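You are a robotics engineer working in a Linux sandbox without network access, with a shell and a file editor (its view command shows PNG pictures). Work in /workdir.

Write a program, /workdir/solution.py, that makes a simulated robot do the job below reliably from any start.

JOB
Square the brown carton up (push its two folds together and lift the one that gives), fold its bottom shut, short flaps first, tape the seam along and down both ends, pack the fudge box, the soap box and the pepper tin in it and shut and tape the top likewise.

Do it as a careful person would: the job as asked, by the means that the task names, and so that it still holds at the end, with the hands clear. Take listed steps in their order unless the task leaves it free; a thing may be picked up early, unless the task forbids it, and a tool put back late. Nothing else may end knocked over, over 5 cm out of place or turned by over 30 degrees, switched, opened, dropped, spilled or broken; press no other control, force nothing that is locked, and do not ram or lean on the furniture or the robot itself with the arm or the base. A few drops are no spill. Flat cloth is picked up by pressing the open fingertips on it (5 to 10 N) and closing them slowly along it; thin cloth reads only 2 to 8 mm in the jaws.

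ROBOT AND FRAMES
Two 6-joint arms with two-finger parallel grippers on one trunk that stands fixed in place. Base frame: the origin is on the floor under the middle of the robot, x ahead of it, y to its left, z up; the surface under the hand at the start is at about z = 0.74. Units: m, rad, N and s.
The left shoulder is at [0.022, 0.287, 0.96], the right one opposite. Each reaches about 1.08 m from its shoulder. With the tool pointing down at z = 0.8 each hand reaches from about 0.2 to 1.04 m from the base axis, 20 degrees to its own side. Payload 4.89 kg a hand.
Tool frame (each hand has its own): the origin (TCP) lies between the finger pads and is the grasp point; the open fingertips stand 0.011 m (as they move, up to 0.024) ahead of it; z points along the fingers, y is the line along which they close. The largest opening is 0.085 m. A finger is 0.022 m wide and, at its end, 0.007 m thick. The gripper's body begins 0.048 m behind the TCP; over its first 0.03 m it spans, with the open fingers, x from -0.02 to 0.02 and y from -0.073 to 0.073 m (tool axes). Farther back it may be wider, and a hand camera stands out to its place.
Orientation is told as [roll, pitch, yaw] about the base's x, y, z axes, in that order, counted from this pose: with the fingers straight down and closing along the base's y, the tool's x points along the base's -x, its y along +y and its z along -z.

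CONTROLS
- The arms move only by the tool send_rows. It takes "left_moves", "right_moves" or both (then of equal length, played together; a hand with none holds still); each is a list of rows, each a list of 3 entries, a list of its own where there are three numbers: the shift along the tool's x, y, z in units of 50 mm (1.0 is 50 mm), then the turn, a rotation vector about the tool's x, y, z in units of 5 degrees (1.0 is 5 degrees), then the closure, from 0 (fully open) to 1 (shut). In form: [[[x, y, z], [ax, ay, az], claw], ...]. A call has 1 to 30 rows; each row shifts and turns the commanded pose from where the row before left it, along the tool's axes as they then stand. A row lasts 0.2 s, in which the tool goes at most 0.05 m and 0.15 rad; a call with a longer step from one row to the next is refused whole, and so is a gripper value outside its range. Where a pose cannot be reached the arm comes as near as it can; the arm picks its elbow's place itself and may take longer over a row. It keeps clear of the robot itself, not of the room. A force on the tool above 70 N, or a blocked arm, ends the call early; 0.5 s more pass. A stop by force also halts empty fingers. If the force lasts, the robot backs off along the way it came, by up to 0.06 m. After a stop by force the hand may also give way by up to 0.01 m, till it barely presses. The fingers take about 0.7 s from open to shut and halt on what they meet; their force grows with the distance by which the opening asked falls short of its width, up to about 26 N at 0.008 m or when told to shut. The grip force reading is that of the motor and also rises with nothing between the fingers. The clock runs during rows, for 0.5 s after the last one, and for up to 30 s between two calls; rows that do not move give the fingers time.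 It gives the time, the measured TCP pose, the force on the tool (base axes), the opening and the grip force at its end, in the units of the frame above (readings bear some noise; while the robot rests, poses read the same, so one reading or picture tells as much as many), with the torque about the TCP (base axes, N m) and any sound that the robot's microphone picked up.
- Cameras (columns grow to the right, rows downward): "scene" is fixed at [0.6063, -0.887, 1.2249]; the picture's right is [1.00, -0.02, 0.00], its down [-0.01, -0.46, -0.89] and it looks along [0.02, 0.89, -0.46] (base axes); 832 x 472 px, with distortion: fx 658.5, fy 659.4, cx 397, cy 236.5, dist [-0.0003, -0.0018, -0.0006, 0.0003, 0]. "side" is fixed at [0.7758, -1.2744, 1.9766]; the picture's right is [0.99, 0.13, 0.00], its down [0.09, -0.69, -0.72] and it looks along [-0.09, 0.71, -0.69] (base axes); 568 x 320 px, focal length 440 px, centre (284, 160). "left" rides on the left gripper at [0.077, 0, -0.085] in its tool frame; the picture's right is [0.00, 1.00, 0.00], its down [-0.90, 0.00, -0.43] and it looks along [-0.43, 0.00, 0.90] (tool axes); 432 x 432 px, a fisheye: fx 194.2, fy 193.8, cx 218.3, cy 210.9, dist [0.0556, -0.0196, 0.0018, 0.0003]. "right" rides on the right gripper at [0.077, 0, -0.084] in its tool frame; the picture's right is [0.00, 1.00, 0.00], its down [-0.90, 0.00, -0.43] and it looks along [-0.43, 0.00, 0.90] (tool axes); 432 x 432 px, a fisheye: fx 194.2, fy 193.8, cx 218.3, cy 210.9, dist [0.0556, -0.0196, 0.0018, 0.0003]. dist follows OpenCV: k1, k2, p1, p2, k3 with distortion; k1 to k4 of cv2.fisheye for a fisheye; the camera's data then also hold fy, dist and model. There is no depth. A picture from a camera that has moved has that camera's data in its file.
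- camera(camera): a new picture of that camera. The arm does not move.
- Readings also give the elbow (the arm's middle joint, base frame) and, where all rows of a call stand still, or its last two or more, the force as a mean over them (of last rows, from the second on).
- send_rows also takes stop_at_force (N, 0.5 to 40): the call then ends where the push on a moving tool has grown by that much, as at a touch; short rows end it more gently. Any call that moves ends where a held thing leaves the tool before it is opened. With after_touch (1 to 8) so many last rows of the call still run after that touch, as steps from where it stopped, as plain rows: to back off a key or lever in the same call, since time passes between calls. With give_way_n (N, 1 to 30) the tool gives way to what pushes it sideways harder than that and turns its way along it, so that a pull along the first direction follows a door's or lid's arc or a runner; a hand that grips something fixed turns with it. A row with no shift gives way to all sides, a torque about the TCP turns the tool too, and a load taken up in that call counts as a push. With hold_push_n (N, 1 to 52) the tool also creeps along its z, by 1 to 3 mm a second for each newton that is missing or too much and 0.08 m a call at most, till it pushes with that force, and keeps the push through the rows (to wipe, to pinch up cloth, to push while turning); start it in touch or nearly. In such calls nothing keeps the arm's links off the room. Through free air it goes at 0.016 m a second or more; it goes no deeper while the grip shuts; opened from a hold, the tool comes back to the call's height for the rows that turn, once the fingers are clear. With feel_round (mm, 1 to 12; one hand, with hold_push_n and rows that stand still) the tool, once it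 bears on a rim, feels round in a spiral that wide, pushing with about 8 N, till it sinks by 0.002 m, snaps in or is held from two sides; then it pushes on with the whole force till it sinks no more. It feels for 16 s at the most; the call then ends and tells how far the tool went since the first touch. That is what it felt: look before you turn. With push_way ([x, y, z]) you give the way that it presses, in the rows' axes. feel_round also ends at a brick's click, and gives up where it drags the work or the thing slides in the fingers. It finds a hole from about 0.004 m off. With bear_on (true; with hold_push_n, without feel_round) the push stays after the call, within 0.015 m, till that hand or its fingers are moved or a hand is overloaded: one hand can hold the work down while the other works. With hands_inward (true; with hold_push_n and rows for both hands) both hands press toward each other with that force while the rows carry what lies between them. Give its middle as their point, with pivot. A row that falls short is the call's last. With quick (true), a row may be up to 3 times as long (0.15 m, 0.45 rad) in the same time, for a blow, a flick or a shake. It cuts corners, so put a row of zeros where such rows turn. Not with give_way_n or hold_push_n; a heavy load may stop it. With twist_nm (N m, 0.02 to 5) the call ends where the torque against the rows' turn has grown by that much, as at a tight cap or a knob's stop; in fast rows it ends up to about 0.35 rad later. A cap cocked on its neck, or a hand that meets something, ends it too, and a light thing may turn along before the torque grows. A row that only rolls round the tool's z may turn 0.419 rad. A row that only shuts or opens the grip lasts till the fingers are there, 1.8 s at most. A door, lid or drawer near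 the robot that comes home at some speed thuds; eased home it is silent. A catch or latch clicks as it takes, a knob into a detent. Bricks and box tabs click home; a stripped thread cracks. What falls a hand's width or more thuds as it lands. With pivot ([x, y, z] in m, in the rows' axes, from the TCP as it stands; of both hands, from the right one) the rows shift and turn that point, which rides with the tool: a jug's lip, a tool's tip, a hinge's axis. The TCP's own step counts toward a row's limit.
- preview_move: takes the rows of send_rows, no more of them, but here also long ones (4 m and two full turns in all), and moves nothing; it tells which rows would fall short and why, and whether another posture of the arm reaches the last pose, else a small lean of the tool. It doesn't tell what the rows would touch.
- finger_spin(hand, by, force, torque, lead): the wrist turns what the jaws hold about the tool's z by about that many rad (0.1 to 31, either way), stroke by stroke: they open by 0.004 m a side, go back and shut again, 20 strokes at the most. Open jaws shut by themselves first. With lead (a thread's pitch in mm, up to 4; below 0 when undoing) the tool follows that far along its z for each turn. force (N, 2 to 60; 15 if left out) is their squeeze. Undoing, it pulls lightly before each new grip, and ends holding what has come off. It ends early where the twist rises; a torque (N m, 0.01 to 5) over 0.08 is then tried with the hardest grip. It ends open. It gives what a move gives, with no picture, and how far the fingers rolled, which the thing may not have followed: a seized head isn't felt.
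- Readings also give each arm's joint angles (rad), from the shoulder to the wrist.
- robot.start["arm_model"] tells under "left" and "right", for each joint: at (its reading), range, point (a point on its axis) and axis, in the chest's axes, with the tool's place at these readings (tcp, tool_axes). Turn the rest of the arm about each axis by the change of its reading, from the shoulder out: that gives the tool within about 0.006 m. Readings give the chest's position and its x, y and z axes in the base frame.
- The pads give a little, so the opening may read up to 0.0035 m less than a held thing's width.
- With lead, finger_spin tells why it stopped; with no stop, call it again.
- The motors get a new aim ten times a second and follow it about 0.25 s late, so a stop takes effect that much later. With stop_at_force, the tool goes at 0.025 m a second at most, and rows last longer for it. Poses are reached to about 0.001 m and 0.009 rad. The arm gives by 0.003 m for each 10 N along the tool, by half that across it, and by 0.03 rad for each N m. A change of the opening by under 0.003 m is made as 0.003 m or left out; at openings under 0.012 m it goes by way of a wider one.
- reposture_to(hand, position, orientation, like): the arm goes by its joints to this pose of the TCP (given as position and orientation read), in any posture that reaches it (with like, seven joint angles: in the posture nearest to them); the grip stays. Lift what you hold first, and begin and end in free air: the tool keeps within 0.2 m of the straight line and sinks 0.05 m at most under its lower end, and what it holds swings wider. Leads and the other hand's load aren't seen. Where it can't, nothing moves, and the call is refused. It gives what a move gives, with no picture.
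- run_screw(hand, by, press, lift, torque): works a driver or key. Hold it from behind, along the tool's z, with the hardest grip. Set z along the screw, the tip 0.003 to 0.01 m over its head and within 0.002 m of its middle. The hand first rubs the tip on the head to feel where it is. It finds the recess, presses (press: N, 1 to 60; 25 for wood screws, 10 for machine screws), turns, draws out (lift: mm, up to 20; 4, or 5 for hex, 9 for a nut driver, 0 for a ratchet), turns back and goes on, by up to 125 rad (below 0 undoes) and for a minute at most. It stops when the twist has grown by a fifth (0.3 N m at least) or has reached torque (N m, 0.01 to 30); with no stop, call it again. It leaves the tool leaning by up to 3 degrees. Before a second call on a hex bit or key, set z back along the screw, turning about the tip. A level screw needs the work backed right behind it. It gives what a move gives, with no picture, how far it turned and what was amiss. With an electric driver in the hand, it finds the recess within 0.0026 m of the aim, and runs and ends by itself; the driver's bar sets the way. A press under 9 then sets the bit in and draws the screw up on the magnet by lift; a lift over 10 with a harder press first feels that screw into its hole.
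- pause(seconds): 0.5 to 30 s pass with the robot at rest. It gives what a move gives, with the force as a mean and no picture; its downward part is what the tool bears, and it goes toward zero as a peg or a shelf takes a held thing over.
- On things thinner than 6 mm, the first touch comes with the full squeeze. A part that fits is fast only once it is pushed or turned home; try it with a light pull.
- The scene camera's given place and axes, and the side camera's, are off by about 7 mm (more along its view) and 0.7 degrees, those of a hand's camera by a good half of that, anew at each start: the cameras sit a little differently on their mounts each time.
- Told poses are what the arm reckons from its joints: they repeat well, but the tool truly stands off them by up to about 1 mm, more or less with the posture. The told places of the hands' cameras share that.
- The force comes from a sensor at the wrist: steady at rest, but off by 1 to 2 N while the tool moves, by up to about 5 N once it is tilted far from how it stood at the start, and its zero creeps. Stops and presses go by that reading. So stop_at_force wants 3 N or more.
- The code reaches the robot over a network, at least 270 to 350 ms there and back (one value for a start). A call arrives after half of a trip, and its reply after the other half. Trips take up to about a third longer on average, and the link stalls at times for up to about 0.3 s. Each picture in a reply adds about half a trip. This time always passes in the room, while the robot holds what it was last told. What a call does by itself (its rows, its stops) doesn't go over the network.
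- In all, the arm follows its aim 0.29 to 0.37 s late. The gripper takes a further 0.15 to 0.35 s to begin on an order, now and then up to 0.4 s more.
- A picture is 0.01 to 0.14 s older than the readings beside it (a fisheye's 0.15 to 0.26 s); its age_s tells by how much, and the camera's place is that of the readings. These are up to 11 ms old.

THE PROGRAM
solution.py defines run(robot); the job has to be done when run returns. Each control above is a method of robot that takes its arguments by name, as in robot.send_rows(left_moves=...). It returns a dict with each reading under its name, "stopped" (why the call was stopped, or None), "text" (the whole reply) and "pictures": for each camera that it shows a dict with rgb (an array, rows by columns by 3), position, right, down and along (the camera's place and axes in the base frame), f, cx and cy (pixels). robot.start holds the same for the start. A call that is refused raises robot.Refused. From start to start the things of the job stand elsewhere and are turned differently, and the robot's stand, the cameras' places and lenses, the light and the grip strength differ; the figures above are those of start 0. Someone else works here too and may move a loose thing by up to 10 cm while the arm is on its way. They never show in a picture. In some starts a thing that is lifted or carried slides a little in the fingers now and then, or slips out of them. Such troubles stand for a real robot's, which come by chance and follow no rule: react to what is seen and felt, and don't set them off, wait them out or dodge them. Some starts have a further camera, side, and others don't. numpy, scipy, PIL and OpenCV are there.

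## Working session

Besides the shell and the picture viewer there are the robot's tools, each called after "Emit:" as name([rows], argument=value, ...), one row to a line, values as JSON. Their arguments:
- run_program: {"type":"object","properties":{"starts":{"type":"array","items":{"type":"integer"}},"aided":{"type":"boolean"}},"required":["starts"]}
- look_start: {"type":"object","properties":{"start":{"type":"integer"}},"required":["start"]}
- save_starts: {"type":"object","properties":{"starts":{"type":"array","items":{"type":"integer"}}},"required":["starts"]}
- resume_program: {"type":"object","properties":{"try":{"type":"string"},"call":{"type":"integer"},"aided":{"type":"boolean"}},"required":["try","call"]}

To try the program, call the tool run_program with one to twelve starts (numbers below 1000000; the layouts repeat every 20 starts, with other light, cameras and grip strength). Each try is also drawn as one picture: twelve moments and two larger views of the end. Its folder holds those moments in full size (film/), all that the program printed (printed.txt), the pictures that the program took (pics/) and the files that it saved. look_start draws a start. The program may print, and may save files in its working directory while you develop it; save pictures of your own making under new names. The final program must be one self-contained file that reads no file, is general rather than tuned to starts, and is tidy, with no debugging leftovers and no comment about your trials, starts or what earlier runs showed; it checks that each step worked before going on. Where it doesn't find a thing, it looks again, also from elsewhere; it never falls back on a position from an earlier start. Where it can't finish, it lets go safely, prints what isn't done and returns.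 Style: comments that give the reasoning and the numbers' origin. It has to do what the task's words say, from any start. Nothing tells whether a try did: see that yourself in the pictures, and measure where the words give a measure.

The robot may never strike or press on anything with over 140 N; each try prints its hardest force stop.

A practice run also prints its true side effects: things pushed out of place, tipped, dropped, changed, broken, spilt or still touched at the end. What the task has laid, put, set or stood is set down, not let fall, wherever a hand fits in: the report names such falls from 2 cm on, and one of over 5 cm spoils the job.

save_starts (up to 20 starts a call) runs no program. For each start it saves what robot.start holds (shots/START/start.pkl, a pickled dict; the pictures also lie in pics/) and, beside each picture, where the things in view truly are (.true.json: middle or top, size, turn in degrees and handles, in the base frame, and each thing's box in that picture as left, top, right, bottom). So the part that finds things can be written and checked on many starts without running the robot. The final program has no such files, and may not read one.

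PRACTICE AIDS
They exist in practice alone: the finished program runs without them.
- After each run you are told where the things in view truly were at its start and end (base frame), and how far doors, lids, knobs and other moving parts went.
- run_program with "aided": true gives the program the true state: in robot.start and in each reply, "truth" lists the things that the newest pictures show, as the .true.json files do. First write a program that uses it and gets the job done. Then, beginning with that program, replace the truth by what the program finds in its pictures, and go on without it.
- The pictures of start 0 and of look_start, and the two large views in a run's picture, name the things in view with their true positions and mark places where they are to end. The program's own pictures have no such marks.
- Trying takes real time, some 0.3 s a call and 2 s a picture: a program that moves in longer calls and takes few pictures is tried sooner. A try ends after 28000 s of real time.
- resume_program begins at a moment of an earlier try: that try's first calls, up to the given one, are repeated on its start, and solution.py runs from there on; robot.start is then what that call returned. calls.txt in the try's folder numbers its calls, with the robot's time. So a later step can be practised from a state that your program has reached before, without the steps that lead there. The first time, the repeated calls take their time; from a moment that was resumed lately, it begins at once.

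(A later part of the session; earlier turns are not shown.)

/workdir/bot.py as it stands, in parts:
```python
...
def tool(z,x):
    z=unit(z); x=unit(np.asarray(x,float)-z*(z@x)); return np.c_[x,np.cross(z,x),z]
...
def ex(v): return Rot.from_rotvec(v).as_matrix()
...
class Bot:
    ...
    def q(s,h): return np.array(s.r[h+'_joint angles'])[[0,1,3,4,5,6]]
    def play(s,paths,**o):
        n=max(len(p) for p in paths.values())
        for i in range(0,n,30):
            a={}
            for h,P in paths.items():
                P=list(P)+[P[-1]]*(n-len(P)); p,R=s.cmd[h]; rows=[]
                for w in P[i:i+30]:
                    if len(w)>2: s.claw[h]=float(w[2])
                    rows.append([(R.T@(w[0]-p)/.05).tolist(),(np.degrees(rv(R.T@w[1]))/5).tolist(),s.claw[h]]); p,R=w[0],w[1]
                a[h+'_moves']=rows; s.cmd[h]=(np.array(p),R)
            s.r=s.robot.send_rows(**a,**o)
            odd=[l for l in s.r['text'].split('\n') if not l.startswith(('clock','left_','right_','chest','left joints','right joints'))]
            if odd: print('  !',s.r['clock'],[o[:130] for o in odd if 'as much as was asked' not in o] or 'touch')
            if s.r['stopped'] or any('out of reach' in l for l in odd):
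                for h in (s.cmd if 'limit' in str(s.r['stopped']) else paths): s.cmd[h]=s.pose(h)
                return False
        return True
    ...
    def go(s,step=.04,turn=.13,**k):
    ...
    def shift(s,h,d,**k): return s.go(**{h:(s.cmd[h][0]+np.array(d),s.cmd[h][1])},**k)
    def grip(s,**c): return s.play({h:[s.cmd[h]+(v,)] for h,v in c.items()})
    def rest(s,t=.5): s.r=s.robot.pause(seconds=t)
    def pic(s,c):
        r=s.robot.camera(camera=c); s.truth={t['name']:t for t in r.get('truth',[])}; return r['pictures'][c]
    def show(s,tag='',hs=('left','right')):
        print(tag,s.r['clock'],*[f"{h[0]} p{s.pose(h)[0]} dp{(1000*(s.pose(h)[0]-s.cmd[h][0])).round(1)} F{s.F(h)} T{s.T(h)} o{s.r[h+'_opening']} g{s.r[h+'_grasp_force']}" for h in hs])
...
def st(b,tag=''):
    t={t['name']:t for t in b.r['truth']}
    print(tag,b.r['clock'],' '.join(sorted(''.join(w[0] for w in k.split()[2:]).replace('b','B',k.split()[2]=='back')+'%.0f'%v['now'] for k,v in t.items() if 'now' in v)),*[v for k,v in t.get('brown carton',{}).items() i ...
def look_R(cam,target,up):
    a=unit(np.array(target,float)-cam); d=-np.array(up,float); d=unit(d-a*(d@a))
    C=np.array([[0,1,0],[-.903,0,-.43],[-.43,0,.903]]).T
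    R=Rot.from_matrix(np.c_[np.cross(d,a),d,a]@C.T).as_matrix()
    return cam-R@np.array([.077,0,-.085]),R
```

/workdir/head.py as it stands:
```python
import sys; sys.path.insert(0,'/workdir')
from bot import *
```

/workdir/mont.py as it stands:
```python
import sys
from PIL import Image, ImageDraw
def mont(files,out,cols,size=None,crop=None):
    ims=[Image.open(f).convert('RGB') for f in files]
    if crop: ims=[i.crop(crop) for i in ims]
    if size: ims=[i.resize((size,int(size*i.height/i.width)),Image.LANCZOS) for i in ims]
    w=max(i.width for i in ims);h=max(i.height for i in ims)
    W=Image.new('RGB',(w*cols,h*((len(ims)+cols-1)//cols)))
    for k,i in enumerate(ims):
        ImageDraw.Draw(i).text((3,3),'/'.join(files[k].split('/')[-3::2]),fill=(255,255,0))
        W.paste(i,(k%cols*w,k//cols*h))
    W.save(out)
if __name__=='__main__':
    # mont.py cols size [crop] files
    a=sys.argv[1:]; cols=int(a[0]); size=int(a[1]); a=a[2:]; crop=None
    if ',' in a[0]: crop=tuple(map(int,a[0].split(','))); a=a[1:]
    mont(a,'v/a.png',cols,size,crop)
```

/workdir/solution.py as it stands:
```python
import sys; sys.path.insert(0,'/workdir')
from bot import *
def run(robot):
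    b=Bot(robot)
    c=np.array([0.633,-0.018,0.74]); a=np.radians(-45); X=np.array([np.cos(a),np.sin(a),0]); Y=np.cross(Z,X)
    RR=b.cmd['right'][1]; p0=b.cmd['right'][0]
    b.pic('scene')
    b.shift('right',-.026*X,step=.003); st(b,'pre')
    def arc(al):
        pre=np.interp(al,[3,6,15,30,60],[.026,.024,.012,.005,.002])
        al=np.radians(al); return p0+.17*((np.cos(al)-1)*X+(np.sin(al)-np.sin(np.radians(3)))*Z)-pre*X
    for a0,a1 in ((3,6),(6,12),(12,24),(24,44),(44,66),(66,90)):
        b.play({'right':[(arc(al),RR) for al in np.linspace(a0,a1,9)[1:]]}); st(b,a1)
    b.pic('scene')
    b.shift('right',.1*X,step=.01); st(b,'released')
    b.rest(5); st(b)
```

Emit:
resume_program(try="004_start13", call=14, aided=true)

```text
start 13: the program ran to its end; ended at 55 s after 11 calls; force stops 0; side effects: carton back is still touched; picture: runs/007_start13/film.png
truly, at the start (base frame, m): brown carton middle [0.633, -0.018, 0.742], turned -45.0 degrees; fudge box middle [0.385, 0.103, 0.767], turned -45.0 degrees; brown carton inside top [0.601, -0.049, 0.828], turned -45.0 degrees; soap box middle [0.463, 0.18, 0.766], turned -45.0 degrees; pepper tin middle [0.541, 0.258, 0.768], turned -45.0 degrees; brown carton back bottom flap middle [0.687, -0.204, 0.752], turned to 0.0 degrees (shut 90.0, open 0.0); brown carton right bottom flap middle [0.714, -0.226, 0.745], turned to -0.0 degrees (shut 90.0, open 0.0); brown carton back wall middle [0.753, -0.138, 0.752], turned to 178.0 degrees (shut 90.0, open 0.0); open gear bag middle [0.654, 0.421, 0.794]; brown carton back top flap middle [0.819, -0.071, 0.752], turned to 0.0 degrees (shut 90.0, open 0.0); brown carton front bottom flap middle [0.567, -0.084, 0.742], turned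 to 0.0 degrees (shut 90.0, open 0.0); narrow board middle [0.463, 0.18, 0.744], turned -45.0 degrees; brown carton left bottom flap middle [0.544, -0.056, 0.749], turned to 0.0 degrees (shut 90.0, open 0.0); red tape gun middle [0.936, -0.301, 0.769], turned 45.0 degrees; brown carton left wall middle [0.608, 0.007, 0.749], turned to 2.0 degrees (shut 90.0, open 0.0); brown carton front top flap middle [0.699, 0.049, 0.742], turned to 0.0 degrees (shut 90.0, open 0.0)
truly, at the end (base frame, m): brown carton middle [0.705, -0.09, 0.742], turned -45.0 degrees; fudge box middle [0.385, 0.103, 0.767], turned -45.0 degrees; brown carton inside top [0.673, -0.122, 0.828], turned -45.0 degrees; soap box middle [0.463, 0.18, 0.766], turned -45.0 degrees; pepper tin middle [0.541, 0.258, 0.768], turned -45.0 degrees; brown carton back wall middle [0.731, -0.117, 0.911], turned to 102.9 degrees (shut 90.0, open 0.0); brown carton right wall middle [0.804, -0.19, 0.826], turned to 77.1 degrees (shut 90.0, open 0.0); narrow board middle [0.463, 0.18, 0.744], turned -45.0 degrees; brown carton back top flap middle [0.798, -0.05, 0.911], turned to 0.0 degrees (shut 90.0, open 0.0); brown carton back bottom flap middle [0.665, -0.183, 0.911], turned to 0.0 degrees (shut 90.0, open 0.0); brown carton right top flap middle [0.868, -0.126, 0.826], turned to 0.1 degrees (shut 90.0, open 0.0); brown carton right bottom flap middle [0.741, -0.253, 0.826], turned to 0.1 degrees (shut 90.0, open 0.0); brown carton left wall middle [0.632, -0.017, 0.827], turned to 77.1 degrees (shut 90.0, open 0.0); brown carton left top flap middle [0.695, 0.046, 0.827], turned to 0.0 degrees (shut 90.0, open 0.0); brown carton left bottom flap middle [0.568, -0.081, 0.827], turned to -0.0 degrees (shut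 90.0, open 0.0); brown carton front top flap middle [0.771, -0.024, 0.742], turned to 0.1 degrees (shut 90.0, open 0.0)
truly, parts that move: brown carton back bottom flap turns from 90 (shut) to 0 (open) degrees: 0 at the start, 0 to 0 on the way, 0 at the end; brown carton right bottom flap turns from 90 (shut) to 0 (open) degrees: -0 at the start, -0 to 0.1 on the way, 0.1 at the end; brown carton back wall turns from 90 (shut) to 0 (open) degrees: 178 at the start, 67.7 to 178 on the way, 102.9 at the end; brown carton back top flap turns from 90 (shut) to 0 (open) degrees: 0 at the start, 0 to 0 on the way, 0 at the end; brown carton front bottom flap turns from 90 (shut) to 0 (open) degrees: 0 at the start, 0 to 0 on the way, 0 at the end; brown carton left bottom flap turns from 90 (shut) to 0 (open) degrees: 0 at the start, 0 to 0 on the way, -0 at the end; brown carton left wall turns from 90 (shut) to 0 (open) degrees: 2 at the start, 2 to 112.3 on the way, 77.1 at the end; brown carton front top flap turns from 90 (shut) to 0 (open) degrees: 0 at the start, 0 to 0.1 on the way, 0.1 at the end
pre 29.7 Bbf0 Btf0 Bw177 lbf0 ltf0 lw3 rbf-0 rtf-0 rw3 [0.624, -0.01, 0.742] -45.0 0 FL [-22.7  23.    8.8] FR [ 26.2 -25.6   0.7]
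6 32.3 Bbf0 Btf0 Bw174 lbf0 ltf0 lw6 rbf-0 rtf-0 rw6 [0.624, -0.01, 0.742] -45.0 0 FL [-23.   23.4   8.9] FR [ 22.7 -23.4   1.2]
12 34.9 Bbf0 Btf0 Bw168 lbf0 ltf0 lw12 rbf-0 rtf-0 rw12 [0.626, -0.012, 0.742] -45.0 0 FL [-17.4  18.5   6.5] FR [ 14.6 -14.7   1.8]
24 37.4 Bbf0 Btf0 Bw156 lbf0 ltf0 lw24 rbf-0 rtf-0 rw24 [0.628, -0.014, 0.742] -45.0 0 FL [-10.7  11.3   3.6] FR [ 8.8 -9.5  2.2]
44 40.0 Bbf0 Btf0 Bw135 ftf0 lbf0 ltf0 lw45 rbf-0 rtf-0 rw45 [0.631, -0.016, 0.742] -45.0 0 FL [-6.9  7.   0.8] FR [ 4.6 -5.3  3.3]
66 42.6 Bbf0 Btf0 Bw112 ftf0 lbf0 ltf0 lw68 rbf-0 rtf-0 rw68 [0.633, -0.018, 0.742] -45.0 0 FL [-2.9  3.8  0. ] FR [ 3.9 -3.3  0.3]
90 45.2 Bbf0 Btf0 Bw68 ftf0 lbf-0 ltf0 lw112 rbf0 rtf0 rw112 [0.705, -0.09, 0.742] -45.0 0 FL [-1.8  1.4  0.2] FR [ 1.3 -0.3  1.7]
released 49.3 Bbf0 Btf0 Bw103 ftf0 lbf-0 ltf0 lw77 rbf0 rtf0 rw77 [0.705, -0.09, 0.742] -45.0 0 FL [-0.1  0.5 -0.1] FR [ 1.4 -3.2 15.9]
 55.1 Bbf0 Btf0 Bw103 ftf0 lbf-0 ltf0 lw77 rbf0 rtf0 rw77 [0.705, -0.09, 0.742] -45.0 0 FL [-0.1  0.1 -0.2] FR [ 1.4 -3.3 15.7]
```

```bash
cd /workdir; ls runs/007_start13/film runs/007_start13/pics; python3 mont.py 3 600 $(ls runs/007_start13/film/*.png | tail -6)
```

```text
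runs/007_start13/film:
00_25s.png
01_27s.png
02_27s.png
03_32s.png
04_37s.png
05_37s.png
06_43s.png
07_43s.png
08_45s.png
09_55s.png
10_55s.png
11_55s.png

runs/007_start13/pics:
021_scene.json
021_scene.png
032_scene.json
032_scene.png
```

View /workdir/v/a.png

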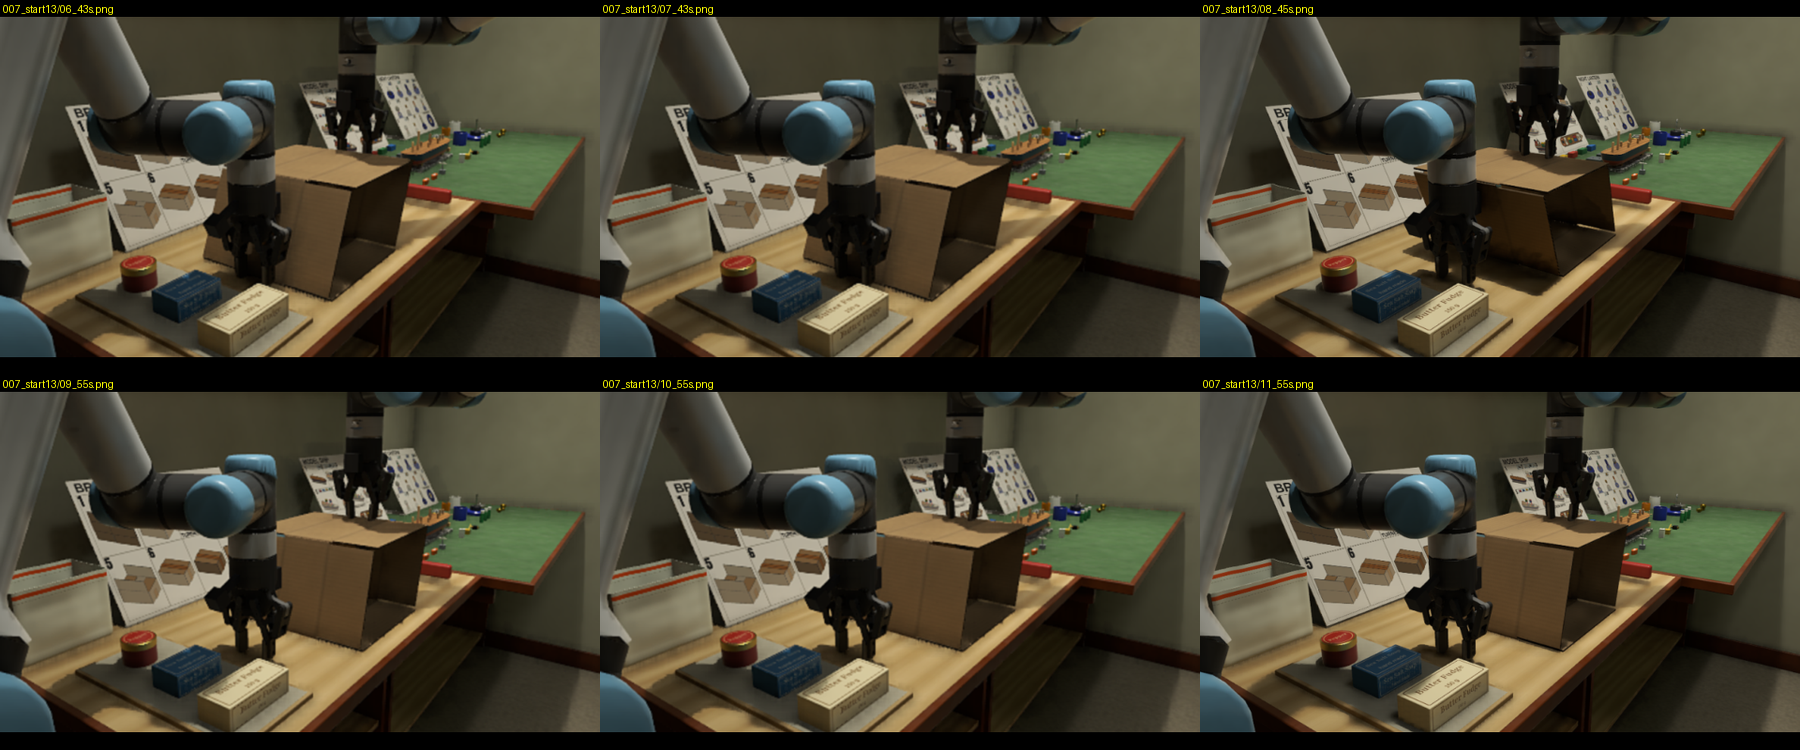

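```bash
cd /workdir; cat runs/007_start13/calls.txt | sed -n 14,26p
cat head.py - > solution.py <<'E'
def run(robot):
    b=Bot(robot)
    c=np.array([0.633,-0.018,0.74]); a=np.radians(-45); X=np.array([np.cos(a),np.sin(a),0]); Y=np.cross(Z,X)
    RR=b.cmd['right'][1]; p0=b.cmd['right'][0]; pl,RL=b.cmd['left']
    b.pic('scene')
    b.shift('right',-.026*X,step=.003); st(b,'pre')
    def arc(al):
        pre=np.interp(al,[3,6,15,30,45],[.026,.024,.012,.004,.001])
        # radius of the fingertip's edge on the wall
        r=np.interp(al,[45,70],[.16,.13]); a=np.radians(al)
        if al<=45: return p0+.17*((np.cos(a)-1)*X+(np.sin(a)-np.sin(np.radians(3)))*Z)-pre*X
        hz=np.interp(al,[45,70,90,130],[.111,.12,.12,.10])
        x=.17*np.cos(a) if al<90 else (hz/np.tan(a))
        return p0+(x-.17)*X+hz*Z
    def sweep(a0,a1):
        b.play({'right':[(arc(al),RR) for al in np.linspace(a0,a1,int(abs(a1-a0)/3)+2)[1:]]}); st(b,a1)
    sweep(3,12); sweep(12,30); sweep(30,45)
    e=pl+.011*X-.0212*Z
    def lean(d): Q=ex(-Y*np.radians(d)); return e+Q@(pl-e)+.022*np.sin(np.radians(d))*Z*0+.011*np.sin(np.radians(d))*Z*2,Q@RL
    def release(al):
        p=b.cmd['right'][0]
        for k in range(4): b.shift('right',.02*X,step=.01); st(b,'  rel')
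        b.rest(3); st(b,'  wait')
        b.go(right=(p,RR),step=.01)
    sweep(45,60); release(60)
    b.go(left=lean(15))
    sweep(60,75); sweep(75,90); release(90)
    b.pic('scene')
    b.go(left=lean(40))
    sweep(90,105); release(105); b.pic('scene')
E
```

```text
14 26.4 s pause
15 26.8 s camera
16 29.7 s send_rows
17 32.3 s send_rows
18 34.9 s send_rows
19 37.4 s send_rows
20 40.0 s send_rows
21 42.6 s send_rows
22 45.2 s send_rows
23 45.5 s camera
24 49.3 s send_rows
25 55.1 s pause
```

Emit:
resume_program(try="004_start13", call=14, aided=true)

```text
start 13: the program ran to its end; ended at 85 s after 31 calls; force stops 0; side effects: gift soap is still touched; picture: runs/008_start13/film.png
truly, at the start (base frame, m): brown carton middle [0.633, -0.018, 0.742], turned -45.0 degrees; fudge box middle [0.385, 0.103, 0.767], turned -45.0 degrees; brown carton inside top [0.601, -0.049, 0.828], turned -45.0 degrees; soap box middle [0.463, 0.18, 0.766], turned -45.0 degrees; pepper tin middle [0.541, 0.258, 0.768], turned -45.0 degrees; brown carton back bottom flap middle [0.687, -0.204, 0.752], turned to 0.0 degrees (shut 90.0, open 0.0); brown carton right bottom flap middle [0.714, -0.226, 0.745], turned to -0.0 degrees (shut 90.0, open 0.0); brown carton back wall middle [0.753, -0.138, 0.752], turned to 178.0 degrees (shut 90.0, open 0.0); open gear bag middle [0.654, 0.421, 0.794]; brown carton back top flap middle [0.819, -0.071, 0.752], turned to 0.0 degrees (shut 90.0, open 0.0); brown carton front bottom flap middle [0.567, -0.084, 0.742], turned to 0.0 degrees (shut 90.0, open 0.0); narrow board middle [0.463, 0.18, 0.744], turned -45.0 degrees; brown carton left bottom flap middle [0.544, -0.056, 0.749], turned to 0.0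 degrees (shut 90.0, open 0.0); red tape gun middle [0.936, -0.301, 0.769], turned 45.0 degrees; brown carton left wall middle [0.608, 0.007, 0.749], turned to 2.0 degrees (shut 90.0, open 0.0); brown carton front top flap middle [0.699, 0.049, 0.742], turned to 0.0 degrees (shut 90.0, open 0.0)
truly, at the end (base frame, m): brown carton middle [0.633, -0.018, 0.742], turned -45.0 degrees; fudge box middle [0.385, 0.103, 0.767], turned -45.0 degrees; brown carton inside top [0.601, -0.049, 0.828], turned -45.0 degrees; soap box middle [0.463, 0.181, 0.766], turned -45.0 degrees; pepper tin middle [0.541, 0.258, 0.768], turned -45.0 degrees; brown carton left wall middle [0.606, 0.008, 0.764], turned to 12.4 degrees (shut 90.0, open 0.0); brown carton back wall middle [0.75, -0.135, 0.782], turned to 167.6 degrees (shut 90.0, open 0.0); narrow board middle [0.463, 0.181, 0.744], turned -45.0 degrees; brown carton left top flap middle [0.67, 0.072, 0.764], turned to 0.0 degrees (shut 90.0, open 0.0); brown carton left bottom flap middle [0.543, -0.055, 0.764], turned to 0.0 degrees (shut 90.0, open 0.0); brown carton back top flap middle [0.817, -0.069, 0.782], turned to 0.0 degrees (shut 90.0, open 0.0); brown carton back bottom flap middle [0.684, -0.202, 0.782], turned to 0.0 degrees (shut 90.0, open 0.0); brown carton front top flap middle [0.699, 0.048, 0.742], turned to 0.0 degrees (shut 90.0, open 0.0); brown carton front bottom flap middle [0.566, -0.084, 0.742], turned to 0.0 degrees (shut 90.0, open 0.0); brown carton right bottom flap middle [0.713, -0.225, 0.76], turned to -0.0 degrees (shut 90.0, open 0.0); red tape gun middle [0.936, -0.301, 0.769], turned 45.0 degrees
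truly, parts that move: brown carton back bottom flap turns from 90 (shut) to 0 (open) degrees: 0 at the start, 0 to 0 on the way, 0 at the end; brown carton right bottom flap turns from 90 (shut) to 0 (open) degrees: -0 at the start, -0 to -0 on the way, -0 at the end; brown carton back wall turns from 90 (shut) to 0 (open) degrees: 178 at the start, 118.4 to 178 on the way, 167.6 at the end; brown carton back top flap turns from 90 (shut) to 0 (open) degrees: 0 at the start, 0 to 0 on the way, 0 at the end; brown carton front bottom flap turns from 90 (shut) to 0 (open) degrees: 0 at the start, 0 to 0 on the way, 0 at the end; brown carton left bottom flap turns from 90 (shut) to 0 (open) degrees: 0 at the start, 0 to 0 on the way, 0 at the end; brown carton left wall turns from 90 (shut) to 0 (open) degrees: 2 at the start, 2 to 61.6 on the way, 12.4 at the end; brown carton front top flap turns from 90 (shut) to 0 (open) degrees: 0 at the start, 0 to 0 on the way, 0 at the end
f0 lw62 rbf-0 rtf-0 rw62 [0.633, -0.018, 0.742] -45.0 0 FL [-2.3  2.4 -1.6] FR [ 2.  -2.2  1.5]
  rel 39.7 Btf0 Bw129 fbf0 ftf0 lbf0 ltf0 lw51 rbf-0 rtf-0 rw51 [0.633, -0.018, 0.748] -45.0 3 FL [-1.   1.3 -0.6] FR [ 0.5 -0.6  0.1]
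  rel 41.1 Btf0 Bw142 fbf0 ftf0 lbf0 ltf0 lw38 rbf-0 rtf-0 rw38 [0.633, -0.018, 0.754] -45.0 6 FL [-0.8  0.5  0.1] FR [-0.1 -0.2 -1. ]
  rel 42.5 Btf0 Bw168 fbf0 ftf0 lbf0 ltf0 lw12 rbf-0 rtf-0 rw12 [0.633, -0.018, 0.742] -45.0 0 FL [-0.2  0.6 -0.4] FR [0.2 0.3 0.4]
  rel 43.9 Bw168 fbf0 ftf0 lbf0 ltf0 lw12 rbf-0 rtf-0 rw12 [0.633, -0.018, 0.742] -45.0 0 FL [ 0.   0.3 -0.4] FR [-0.5  0.6 -0.3]
  wait 47.6 Bw168 fbf0 ftf0 lbf0 ltf0 lw12 rbf-0 rtf-0 rw12 [0.633, -0.018, 0.742] -45.0 0 FL [-0.4  0.4  0.1] FR [-0.4  0.3 -0.2]
75 54.0 Bbf0 Btf0 Bw168 fbf0 lbf0 ltf0 lw12 rbf-0 rtf-0 rw12 [0.633, -0.018, 0.742] -45.0 0 FL [ 0.3 -0.7  0. ] FR [ 0.1 -0.1 -0.2]
90 56.1 Bbf0 Btf0 Bw168 fbf0 ftf0 lbf0 ltf0 lw12 rtf-0 rw12 [0.633, -0.018, 0.742] -45.0 0 FL [ 0.  -0.2 -0.1] FR [0.4 0.  0.2]
  rel 57.5 Bbf0 Btf0 Bw168 fbf0 lbf0 ltf0 lw12 rbf-0 rtf-0 rw12 [0.633, -0.018, 0.742] -45.0 0 FL [-0.2 -0.5  0. ] FR [-0.1 -0.1  0.2]
  rel 58.9 Bbf0 Btf0 Bw168 fbf0 lbf0 ltf0 lw12 rbf-0 rtf-0 rw12 [0.633, -0.018, 0.742] -45.0 0 FL [ 0.2 -0.5  0. ] FR [-0.3  0.7  0.4]
  rel 60.3 Bbf0 Btf0 Bw168 fbf0 lbf0 ltf0 lw12 rbf-0 rtf-0 rw12 [0.633, -0.018, 0.742] -45.0 0 FL [ 0.  -0.8 -0.2] FR [-0.2  0.4 -0.1]
  rel 61.6 Bbf0 Btf0 Bw168 fbf0 lbf0 ltf0 lw12 rbf-0 rtf-0 rw12 [0.633, -0.018, 0.742] -45.0 0 FL [ 0.2 -0.2 -0.2] FR [-0.3  0.7  0.3]
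  wait 65.5 Bbf0 Btf0 Bw168 fbf0 lbf0 ltf0 lw12 rbf-0 rtf-0 rw12 [0.633, -0.018, 0.742] -45.0 0 FL [ 0.2 -0.6  0.3] FR [-0.4  0.5  0.5]
105 72.4 Bbf0 Btf0 Bw168 fbf0 ftf0 lbf0 ltf0 lw12 rtf-0 rw12 [0.633, -0.018, 0.742] -45.0 0 FL [ 1.1 -2.4  9.4] FR [0.4 0.1 0.1]
  rel 73.8 Bbf0 Btf0 Bw168 ftf0 lbf0 ltf0 lw12 rbf-0 rtf-0 rw12 [0.633, -0.018, 0.742] -45.0 0 FL [ 1.  -2.2  9.6] FR [-0.1  0.7 -0.1]
  rel 75.2 Bbf0 Btf0 Bw168 ftf0 lbf0 ltf0 lw12 rbf-0 rtf-0 rw12 [0.633, -0.018, 0.742] -45.0 0 FL [ 0.2 -1.4 10.5] FR [-0.2  0.6  0.2]
  rel 76.6 Bbf0 Btf0 Bw168 ftf0 lbf0 ltf0 lw12 rbf-0 rtf-0 rw12 [0.633, -0.018, 0.742] -45.0 0 FL [ 0.8 -2.  10.3] FR [-0.3  0.3  0. ]
  rel 77.9 Bbf0 Btf0 Bw168 ftf0 lbf0 ltf0 lw12 rbf-0 rtf-0 rw12 [0.633, -0.018, 0.742] -45.0 0 FL [ 0.6 -1.9 10.2] FR [-0.2  0.7 -0.2]
  wait 81.8 Bbf0 Btf0 Bw168 ftf0 lbf0 ltf0 lw12 rbf-0 rtf-0 rw12 [0.633, -0.018, 0.742] -45.0 0 FL [ 0.2 -1.7 10.1] FR [-0.5  0.7  0. ]
```

```bash
cd /workdir
cat head.py - > solution.py <<'E'
def run(robot):
    b=Bot(robot)
    c=np.array([0.633,-0.018,0.74]); a=np.radians(-45); X=np.array([np.cos(a),np.sin(a),0]); Y=np.cross(Z,X)
    g=np.array([0.936,-0.301,0.769]); u=Y; v=-X
    G=np.c_[u,v,Z]
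    Rt=tool(np.array([1,0,-1.]),np.array([1,0,1.])); pt=np.array([-.052,-.017,0.002])  # tool in gun frame
    roll=np.array([.141,-.054,0])
    b.go(right=[(g+G@pt+.15*Z,G@Rt,.4)]); print(b.q('right'))
    b.pic('right')
    b.go(right=(g+G@pt,G@Rt),step=.015); b.rest(); b.show('at',['right'])
    b.grip(right=1); b.rest(); b.show('grip',['right']); b.pic('right')
    b.shift('right',.05*Z,step=.008); b.rest(1); b.show('lift',['right']); b.pic('right')
    def gp(r,th):
        # roller middle at r; th: direction (deg, gun frame) of straight down
        t=np.radians(th); w=-Y; u=np.cos(t)*-Z-np.sin(t)*X; G=np.c_[u,np.cross(w,u),w]
        return r+G@(pt-roll),G@Rt
    b.shift('right',.15*Z,step=.02)
    r0=c+.25*X+.06*Z
    b.go(right=gp(r0+.05*Z,0),turn=.08); b.rest(1); b.show('down',['right']); print(b.q('right'))
    b.go(left=look_R(c+.0*X+.02*Y+.2*Z,c+.2*X,Z+X))
    b.pic('left'); b.pic('right'); b.pic('scene')
    b.go(right=gp(r0-.02*Z,0),step=.02)
    b.shift('right',-.04*Z,step=.003,stop_at_force=4); b.show('touch',['right'])
    b.shift('right',-.003*Z); b.show('press',['right']); b.pic('left')
    for k in range(5):
        b.shift('right',-.015*X,step=.004); b.show('drag',['right']); print(b.r['truth'][0])
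    b.pic('left'); b.pic('right'); b.pic('scene')
E
```

```text
(no output)
```

Emit:
run_program(starts=[13], aided=true)

```text
start 13: the program ran to its end; ended at 56 s after 30 calls; force stops 0; side effects: tape gun is still touched; picture: runs/009_start13/film.png
truly, at the start (base frame, m): brown carton middle [0.633, -0.018, 0.742], turned -45.0 degrees; fudge box middle [0.385, 0.103, 0.767], turned -45.0 degrees; brown carton inside top [0.601, -0.049, 0.828], turned -45.0 degrees; soap box middle [0.463, 0.18, 0.766], turned -45.0 degrees; pepper tin middle [0.541, 0.258, 0.768], turned -45.0 degrees; brown carton back bottom flap middle [0.687, -0.204, 0.752], turned to 0.0 degrees (shut 90.0, open 0.0); brown carton right bottom flap middle [0.714, -0.226, 0.745], turned to -0.0 degrees (shut 90.0, open 0.0); brown carton back wall middle [0.753, -0.138, 0.752], turned to 178.0 degrees (shut 90.0, open 0.0); open gear bag middle [0.654, 0.421, 0.794]; brown carton back top flap middle [0.819, -0.071, 0.752], turned to 0.0 degrees (shut 90.0, open 0.0); brown carton front bottom flap middle [0.567, -0.084, 0.742], turned to 0.0 degrees (shut 90.0, open 0.0); narrow board middle [0.463, 0.18, 0.744], turned -45.0 degrees; brown carton left bottom flap middle [0.544, -0.056, 0.749], turned to 0.0 degrees (shut 90.0, open 0.0); red tape gun middle [0.936, -0.301, 0.769], turned 45.0 degrees; brown carton left wall middle [0.608, 0.007, 0.749], turned to 2.0 degrees (shut 90.0, open 0.0); brown carton front top flap middle [0.699, 0.049, 0.742], turned to 0.0 degrees (shut 90.0, open 0.0)
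truly, at the end (base frame, m): brown carton middle [0.633, -0.018, 0.746], turned -45.0 degrees; fudge box middle [0.385, 0.102, 0.767], turned -45.0 degrees; brown carton inside top [0.604, -0.051, 0.833], turned -45.0 degrees; soap box middle [0.463, 0.18, 0.766], turned -45.0 degrees; pepper tin middle [0.541, 0.257, 0.768], turned -45.0 degrees; red tape gun middle [0.798, -0.181, 0.905], turned 105.0 degrees; brown carton left wall middle [0.608, 0.007, 0.754], turned to 2.0 degrees (shut 90.0, open 0.0); brown carton front top flap middle [0.699, 0.049, 0.746], turned to -0.0 degrees (shut 90.0, open 0.0); brown carton left top flap middle [0.672, 0.07, 0.754], turned to 0.0 degrees (shut 90.0, open 0.0); brown carton front bottom flap middle [0.567, -0.084, 0.746], turned to -0.0 degrees (shut 90.0, open 0.0); brown carton left bottom flap middle [0.545, -0.057, 0.754], turned to 0.0 degrees (shut 90.0, open 0.0); brown carton back wall middle [0.753, -0.138, 0.75], turned to 178.0 degrees (shut 90.0, open 0.0); brown carton back top flap middle [0.82, -0.072, 0.75], turned to 0.0 degrees (shut 90.0, open 0.0); brown carton back bottom flap middle [0.687, -0.204, 0.75], turned to 0.0 degrees (shut 90.0, open 0.0); brown carton right bottom flap middle [0.714, -0.226, 0.742], turned to 0.0 degrees (shut 90.0, open 0.0); narrow board middle [0.463, 0.18, 0.744], turned -45.0 degrees
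truly, parts that move: brown carton back bottom flap turns from 90 (shut) to 0 (open) degrees: 0 at the start, 0 to 0 on the way, 0 at the end; brown carton right bottom flap turns from 90 (shut) to 0 (open) degrees: -0 at the start, -0 to -0 on the way, 0 at the end; brown carton back wall turns from 90 (shut) to 0 (open) degrees: 178 at the start, 178 to 178 on the way, 178 at the end; brown carton back top flap turns from 90 (shut) to 0 (open) degrees: 0 at the start, 0 to 0 on the way, 0 at the end; brown carton front bottom flap turns from 90 (shut) to 0 (open) degrees: 0 at the start, 0 to 0 on the way, -0 at the end; brown carton left bottom flap turns from 90 (shut) to 0 (open) degrees: 0 at the start, 0 to 0 on the way, 0 at the end; brown carton left wall turns from 90 (shut) to 0 (open) degrees: 2 at the start, 2 to 2 on the way, 2 at the end; brown carton front top flap turns from 90 (shut) to 0 (open) degrees: 0 at the start, 0 to 0 on the way, -0 at the end
[-0.253  0.787  1.36   2.618  0.918  2.265]
at 9.6 r p[ 0.9109 -0.3496  0.7716] dp[-0.4  0.2  0.6] F[ 0.2 -2.3 -1.1] T[ 0.35 -0.11  0.2 ] o0.0513 g0.1
grip 12.7 r p[ 0.9109 -0.3496  0.7717] dp[-0.4  0.2  0.7] F[ 0.4 -1.9 -0.4] T[0.24 0.08 0.17] o0.022 g35.1
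lift 17.3 r p[ 0.9115 -0.3502  0.8222] dp[ 0.2 -0.4  1.2] F[ 0.  -1.7 -6.2] T[ 0.08 -0.04  0.13] o0.022 g35.0
down 32.1 r p[ 0.8357 -0.2217  1.0439] dp[1.2 0.7 0.9] F[ 0.3 -1.9 -6. ] T[ 0.45 -0.08  0.16] o0.022 g34.4
[-0.086  0.51   1.508  2.59   1.002 -0.695]
  ! 37.9 ['the left forearm leant on something, up to 41 N', 'stops so far: 1', 'stopped in row 20 (left hand): the arm was blocked (forearm on something outside); the commanded pose is now the measured one']
  ! 41.0 ['stops so far: 1']
  ! 43.7 ['stops so far: 1']
touch 43.7 r p[ 0.8355 -0.2214  0.9547] dp[0. 0. 0.] F[ 0.2 -2.  -3.4] T[ 0.43 -0.03  0.17] o0.022 g35.2
  ! 44.9 ['stops so far: 1']
press 44.9 r p[ 0.8348 -0.2224  0.9547] dp[-0.7 -1.   3. ] F[ 0.6 -1.8  1.3] T[ 0.52 -0.08  0.12] o0.022 g34.8
  ! 47.2 ['stops so far: 1']
drag 47.2 r p[ 0.8252 -0.2131  0.9552] dp[ 0.3 -2.3  3.5] F[ 1.3 -2.7  2. ] T[ 0.46 -0.06  0.17] o0.022 g35.0
{'name': 'brown carton', 'centre': [0.633, -0.018, 0.746], 'size': [0.24, 0.101, 0.004], 'yaw': -45.0, 'tilt': 2, 'foot_top_z': [0.74, 0.752]}
  ! 48.9 ['stops so far: 1']
drag 48.9 r p[ 0.8146 -0.202   0.9556] dp[ 0.3 -1.8  3.9] F[ 1.1 -3.2  4. ] T[ 0.45 -0.1   0.16] o0.022 g34.9
{'name': 'brown carton', 'centre': [0.633, -0.018, 0.746], 'size': [0.24, 0.101, 0.004], 'yaw': -45.0, 'tilt': 2, 'foot_top_z': [0.74, 0.752]}
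  ! 50.7 ['stops so far: 1']
drag 50.7 r p[ 0.8044 -0.1918  0.9563] dp[ 0.7 -2.2  4.6] F[ 1.4 -3.   3.2] T[ 0.51 -0.09  0.17] o0.022 g35.3
{'name': 'brown carton', 'centre': [0.633, -0.018, 0.746], 'size': [0.24, 0.101, 0.004], 'yaw': -45.0, 'tilt': 2, 'foot_top_z': [0.74, 0.752]}
  ! 52.5 ['stops so far: 1']
drag 52.5 r p[ 0.7937 -0.1809  0.9566] dp[ 0.6 -1.9  4.9] F[ 1.7 -2.8  4.8] T[ 0.47 -0.07  0.16] o0.022 g34.9
{'name': 'brown carton', 'centre': [0.633, -0.018, 0.746], 'size': [0.24, 0.101, 0.004], 'yaw': -45.0, 'tilt': 2, 'foot_top_z': [0.74, 0.752]}
  ! 54.3 ['stops so far: 1']
drag 54.3 r p[ 0.7836 -0.1707  0.9573] dp[ 1.1 -2.3  5.6] F[ 1.7 -3.   5.5] T[ 0.41 -0.01  0.16] o0.022 g34.6
{'name': 'brown carton', 'centre': [0.633, -0.018, 0.746], 'size': [0.24, 0.101, 0.004], 'yaw': -45.0, 'tilt': 2, 'foot_top_z': [0.74, 0.752]}
```

```bash
cd /workdir; sed -i "s/'chest','left joints'/'stops so far','chest','left joints'/" bot.py; D=runs/009_start13; ls $D/pics | grep png | tr '\n' ' '; tail -5 $D/calls.txt; python3 mont.py 3 560 $(ls $D/pics/*right.png | sed -n '2,3p;5,6p') $(ls $D/pics/*left.png | tail -1) $(ls $D/pics/*scene.png | tail -1)
```

```text
000_left.png 000_right.png 000_scene.png 000_side.png 002_right.png 008_right.png 012_right.png 020_left.png 021_right.png 022_scene.png 027_left.png 034_left.png 035_right.png 036_scene.png 26 52.5 s send_rows
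27 54.3 s send_rows
28 54.6 s camera
29 55.0 s camera
30 55.5 s camera
```

View /workdir/v/a.png

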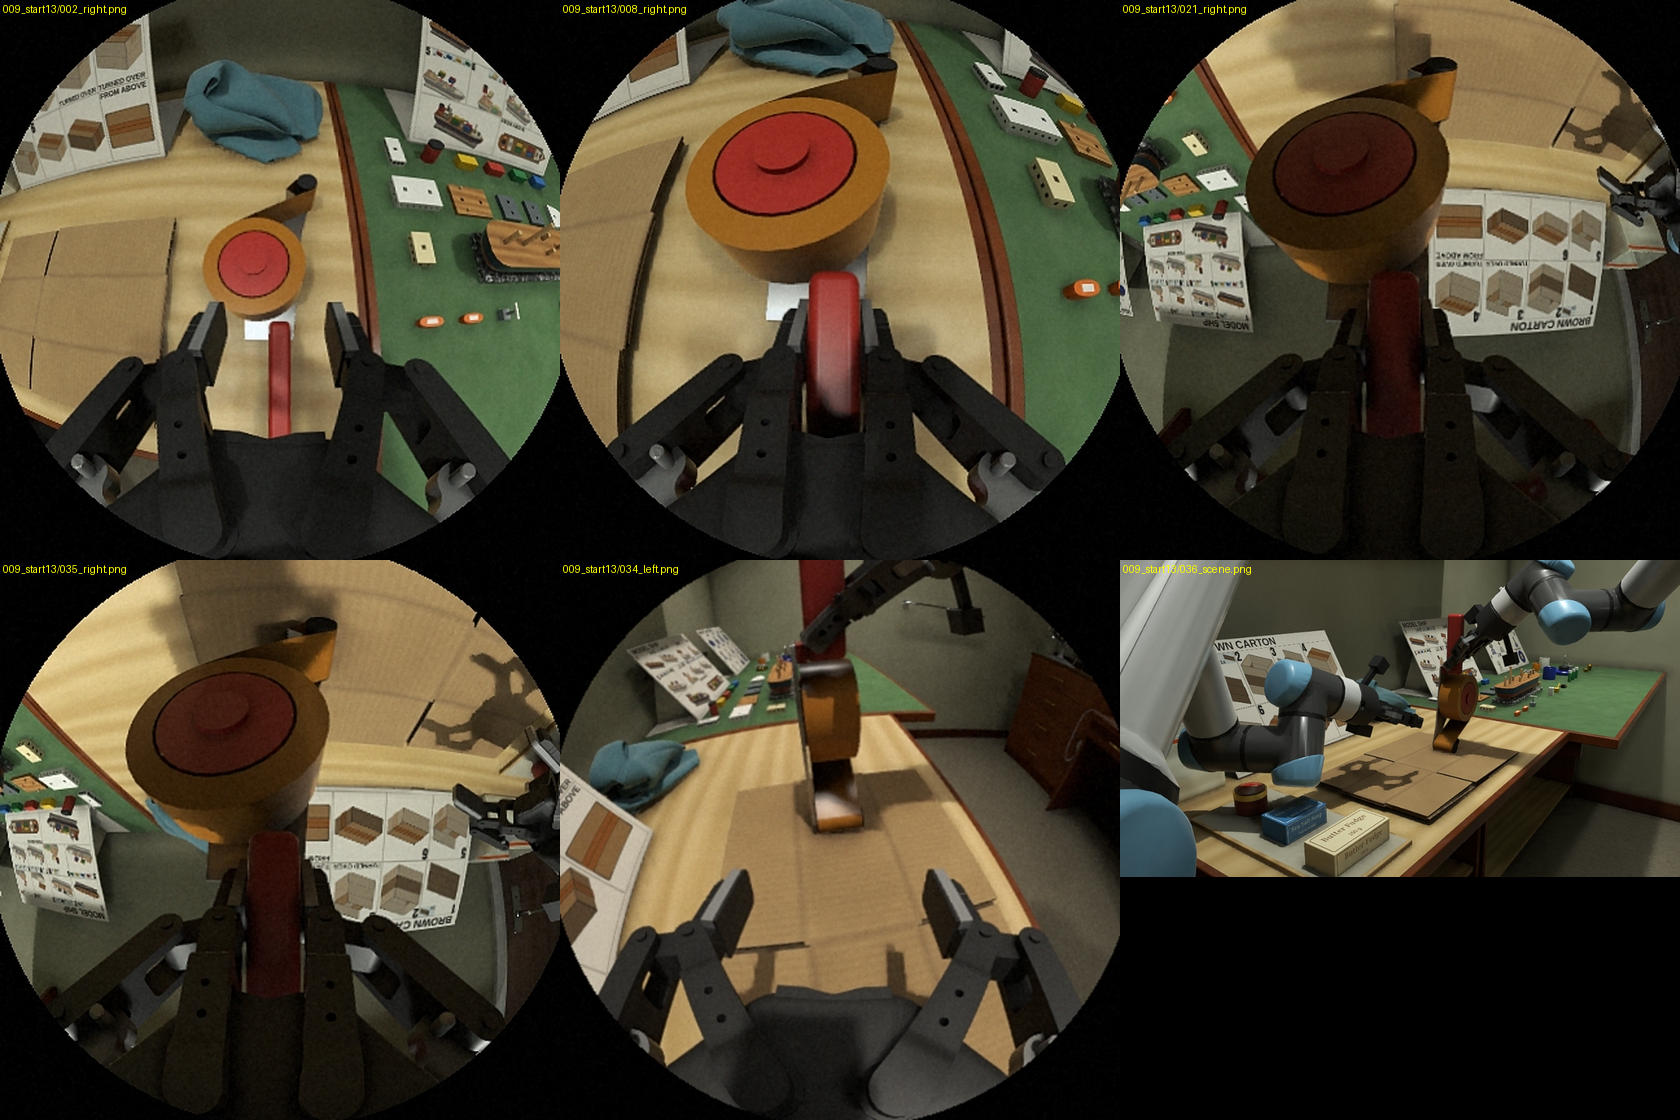

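```bash
cd /workdir
cat head.py - > solution.py <<'E'
def run(robot):
    b=Bot(robot)
    c=np.array([0.633,-0.018,0.74]); a=np.radians(-45); X=np.array([np.cos(a),np.sin(a),0]); Y=np.cross(Z,X)
    RR=b.cmd['right'][1]; p0=b.cmd['right'][0]; pl,RL=b.cmd['left']
    b.pic('scene')
    b.shift('right',-.026*X,step=.003); st(b,'pre')
    F0=p0-.011*X; F0[2]=.74+.0125; P=F0-.17*X; P[2]=.7435
    def arc(al):
        pre=np.interp(al,[3,6,15,30,45,70,85,100,120],[.026,.024,.012,.004,.002,.003,.005,.005,.002])
        lam=np.radians(np.interp(al,[20,80,135],[0,45,55])); a=np.radians(al)
        rad=np.cos(a)*X+np.sin(a)*Z; n=np.cos(lam)*X+np.sin(lam)*Z
        F=P+(.17-pre)*rad+n*np.interp(al,[3,45],[0,.0035])
        Q=ex(-Y*lam)
        return F+Q@(p0-F0),Q@RR
    def sweep(a0,a1):
        b.play({'right':[arc(al) for al in np.linspace(a0,a1,int(abs(a1-a0)/3)+2)[1:]]}); st(b,a1)
    sweep(3,12); sweep(12,30); sweep(30,45)
    e=pl-.011*X-.0212*Z
    def lean(d): Q=ex(-Y*np.radians(d)); return e+Q@(pl-e)+.022*(1-np.cos(np.radians(d)))*X-.003*Z,Q@RL
    b.go(left=lean(14),step=.01); st(b,'lean')
    sweep(45,60); sweep(60,75); sweep(75,88)
    b.pic('scene')
    b.shift('left',-.015*X+.02*Z,step=.005); st(b,'left off')
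    b.go(left=[(b.cmd['left'][0]-.05*X+.15*Z,b.cmd['left'][1]),(b.cmd['left'][0]-.22*X+.25*Z,RL)])
    for a0,a1 in ((88,100),(100,112),(112,124),(124,136)): sweep(a0,a1)
    b.pic('scene')
    for a0,a1 in ((136,124),(124,112),(112,100),(100,90)): sweep(a0,a1)
    b.shift('right',.03*(X+Z),step=.004); st(b,'free'); b.rest(5); st(b)
E
```

```text
(no output)
```

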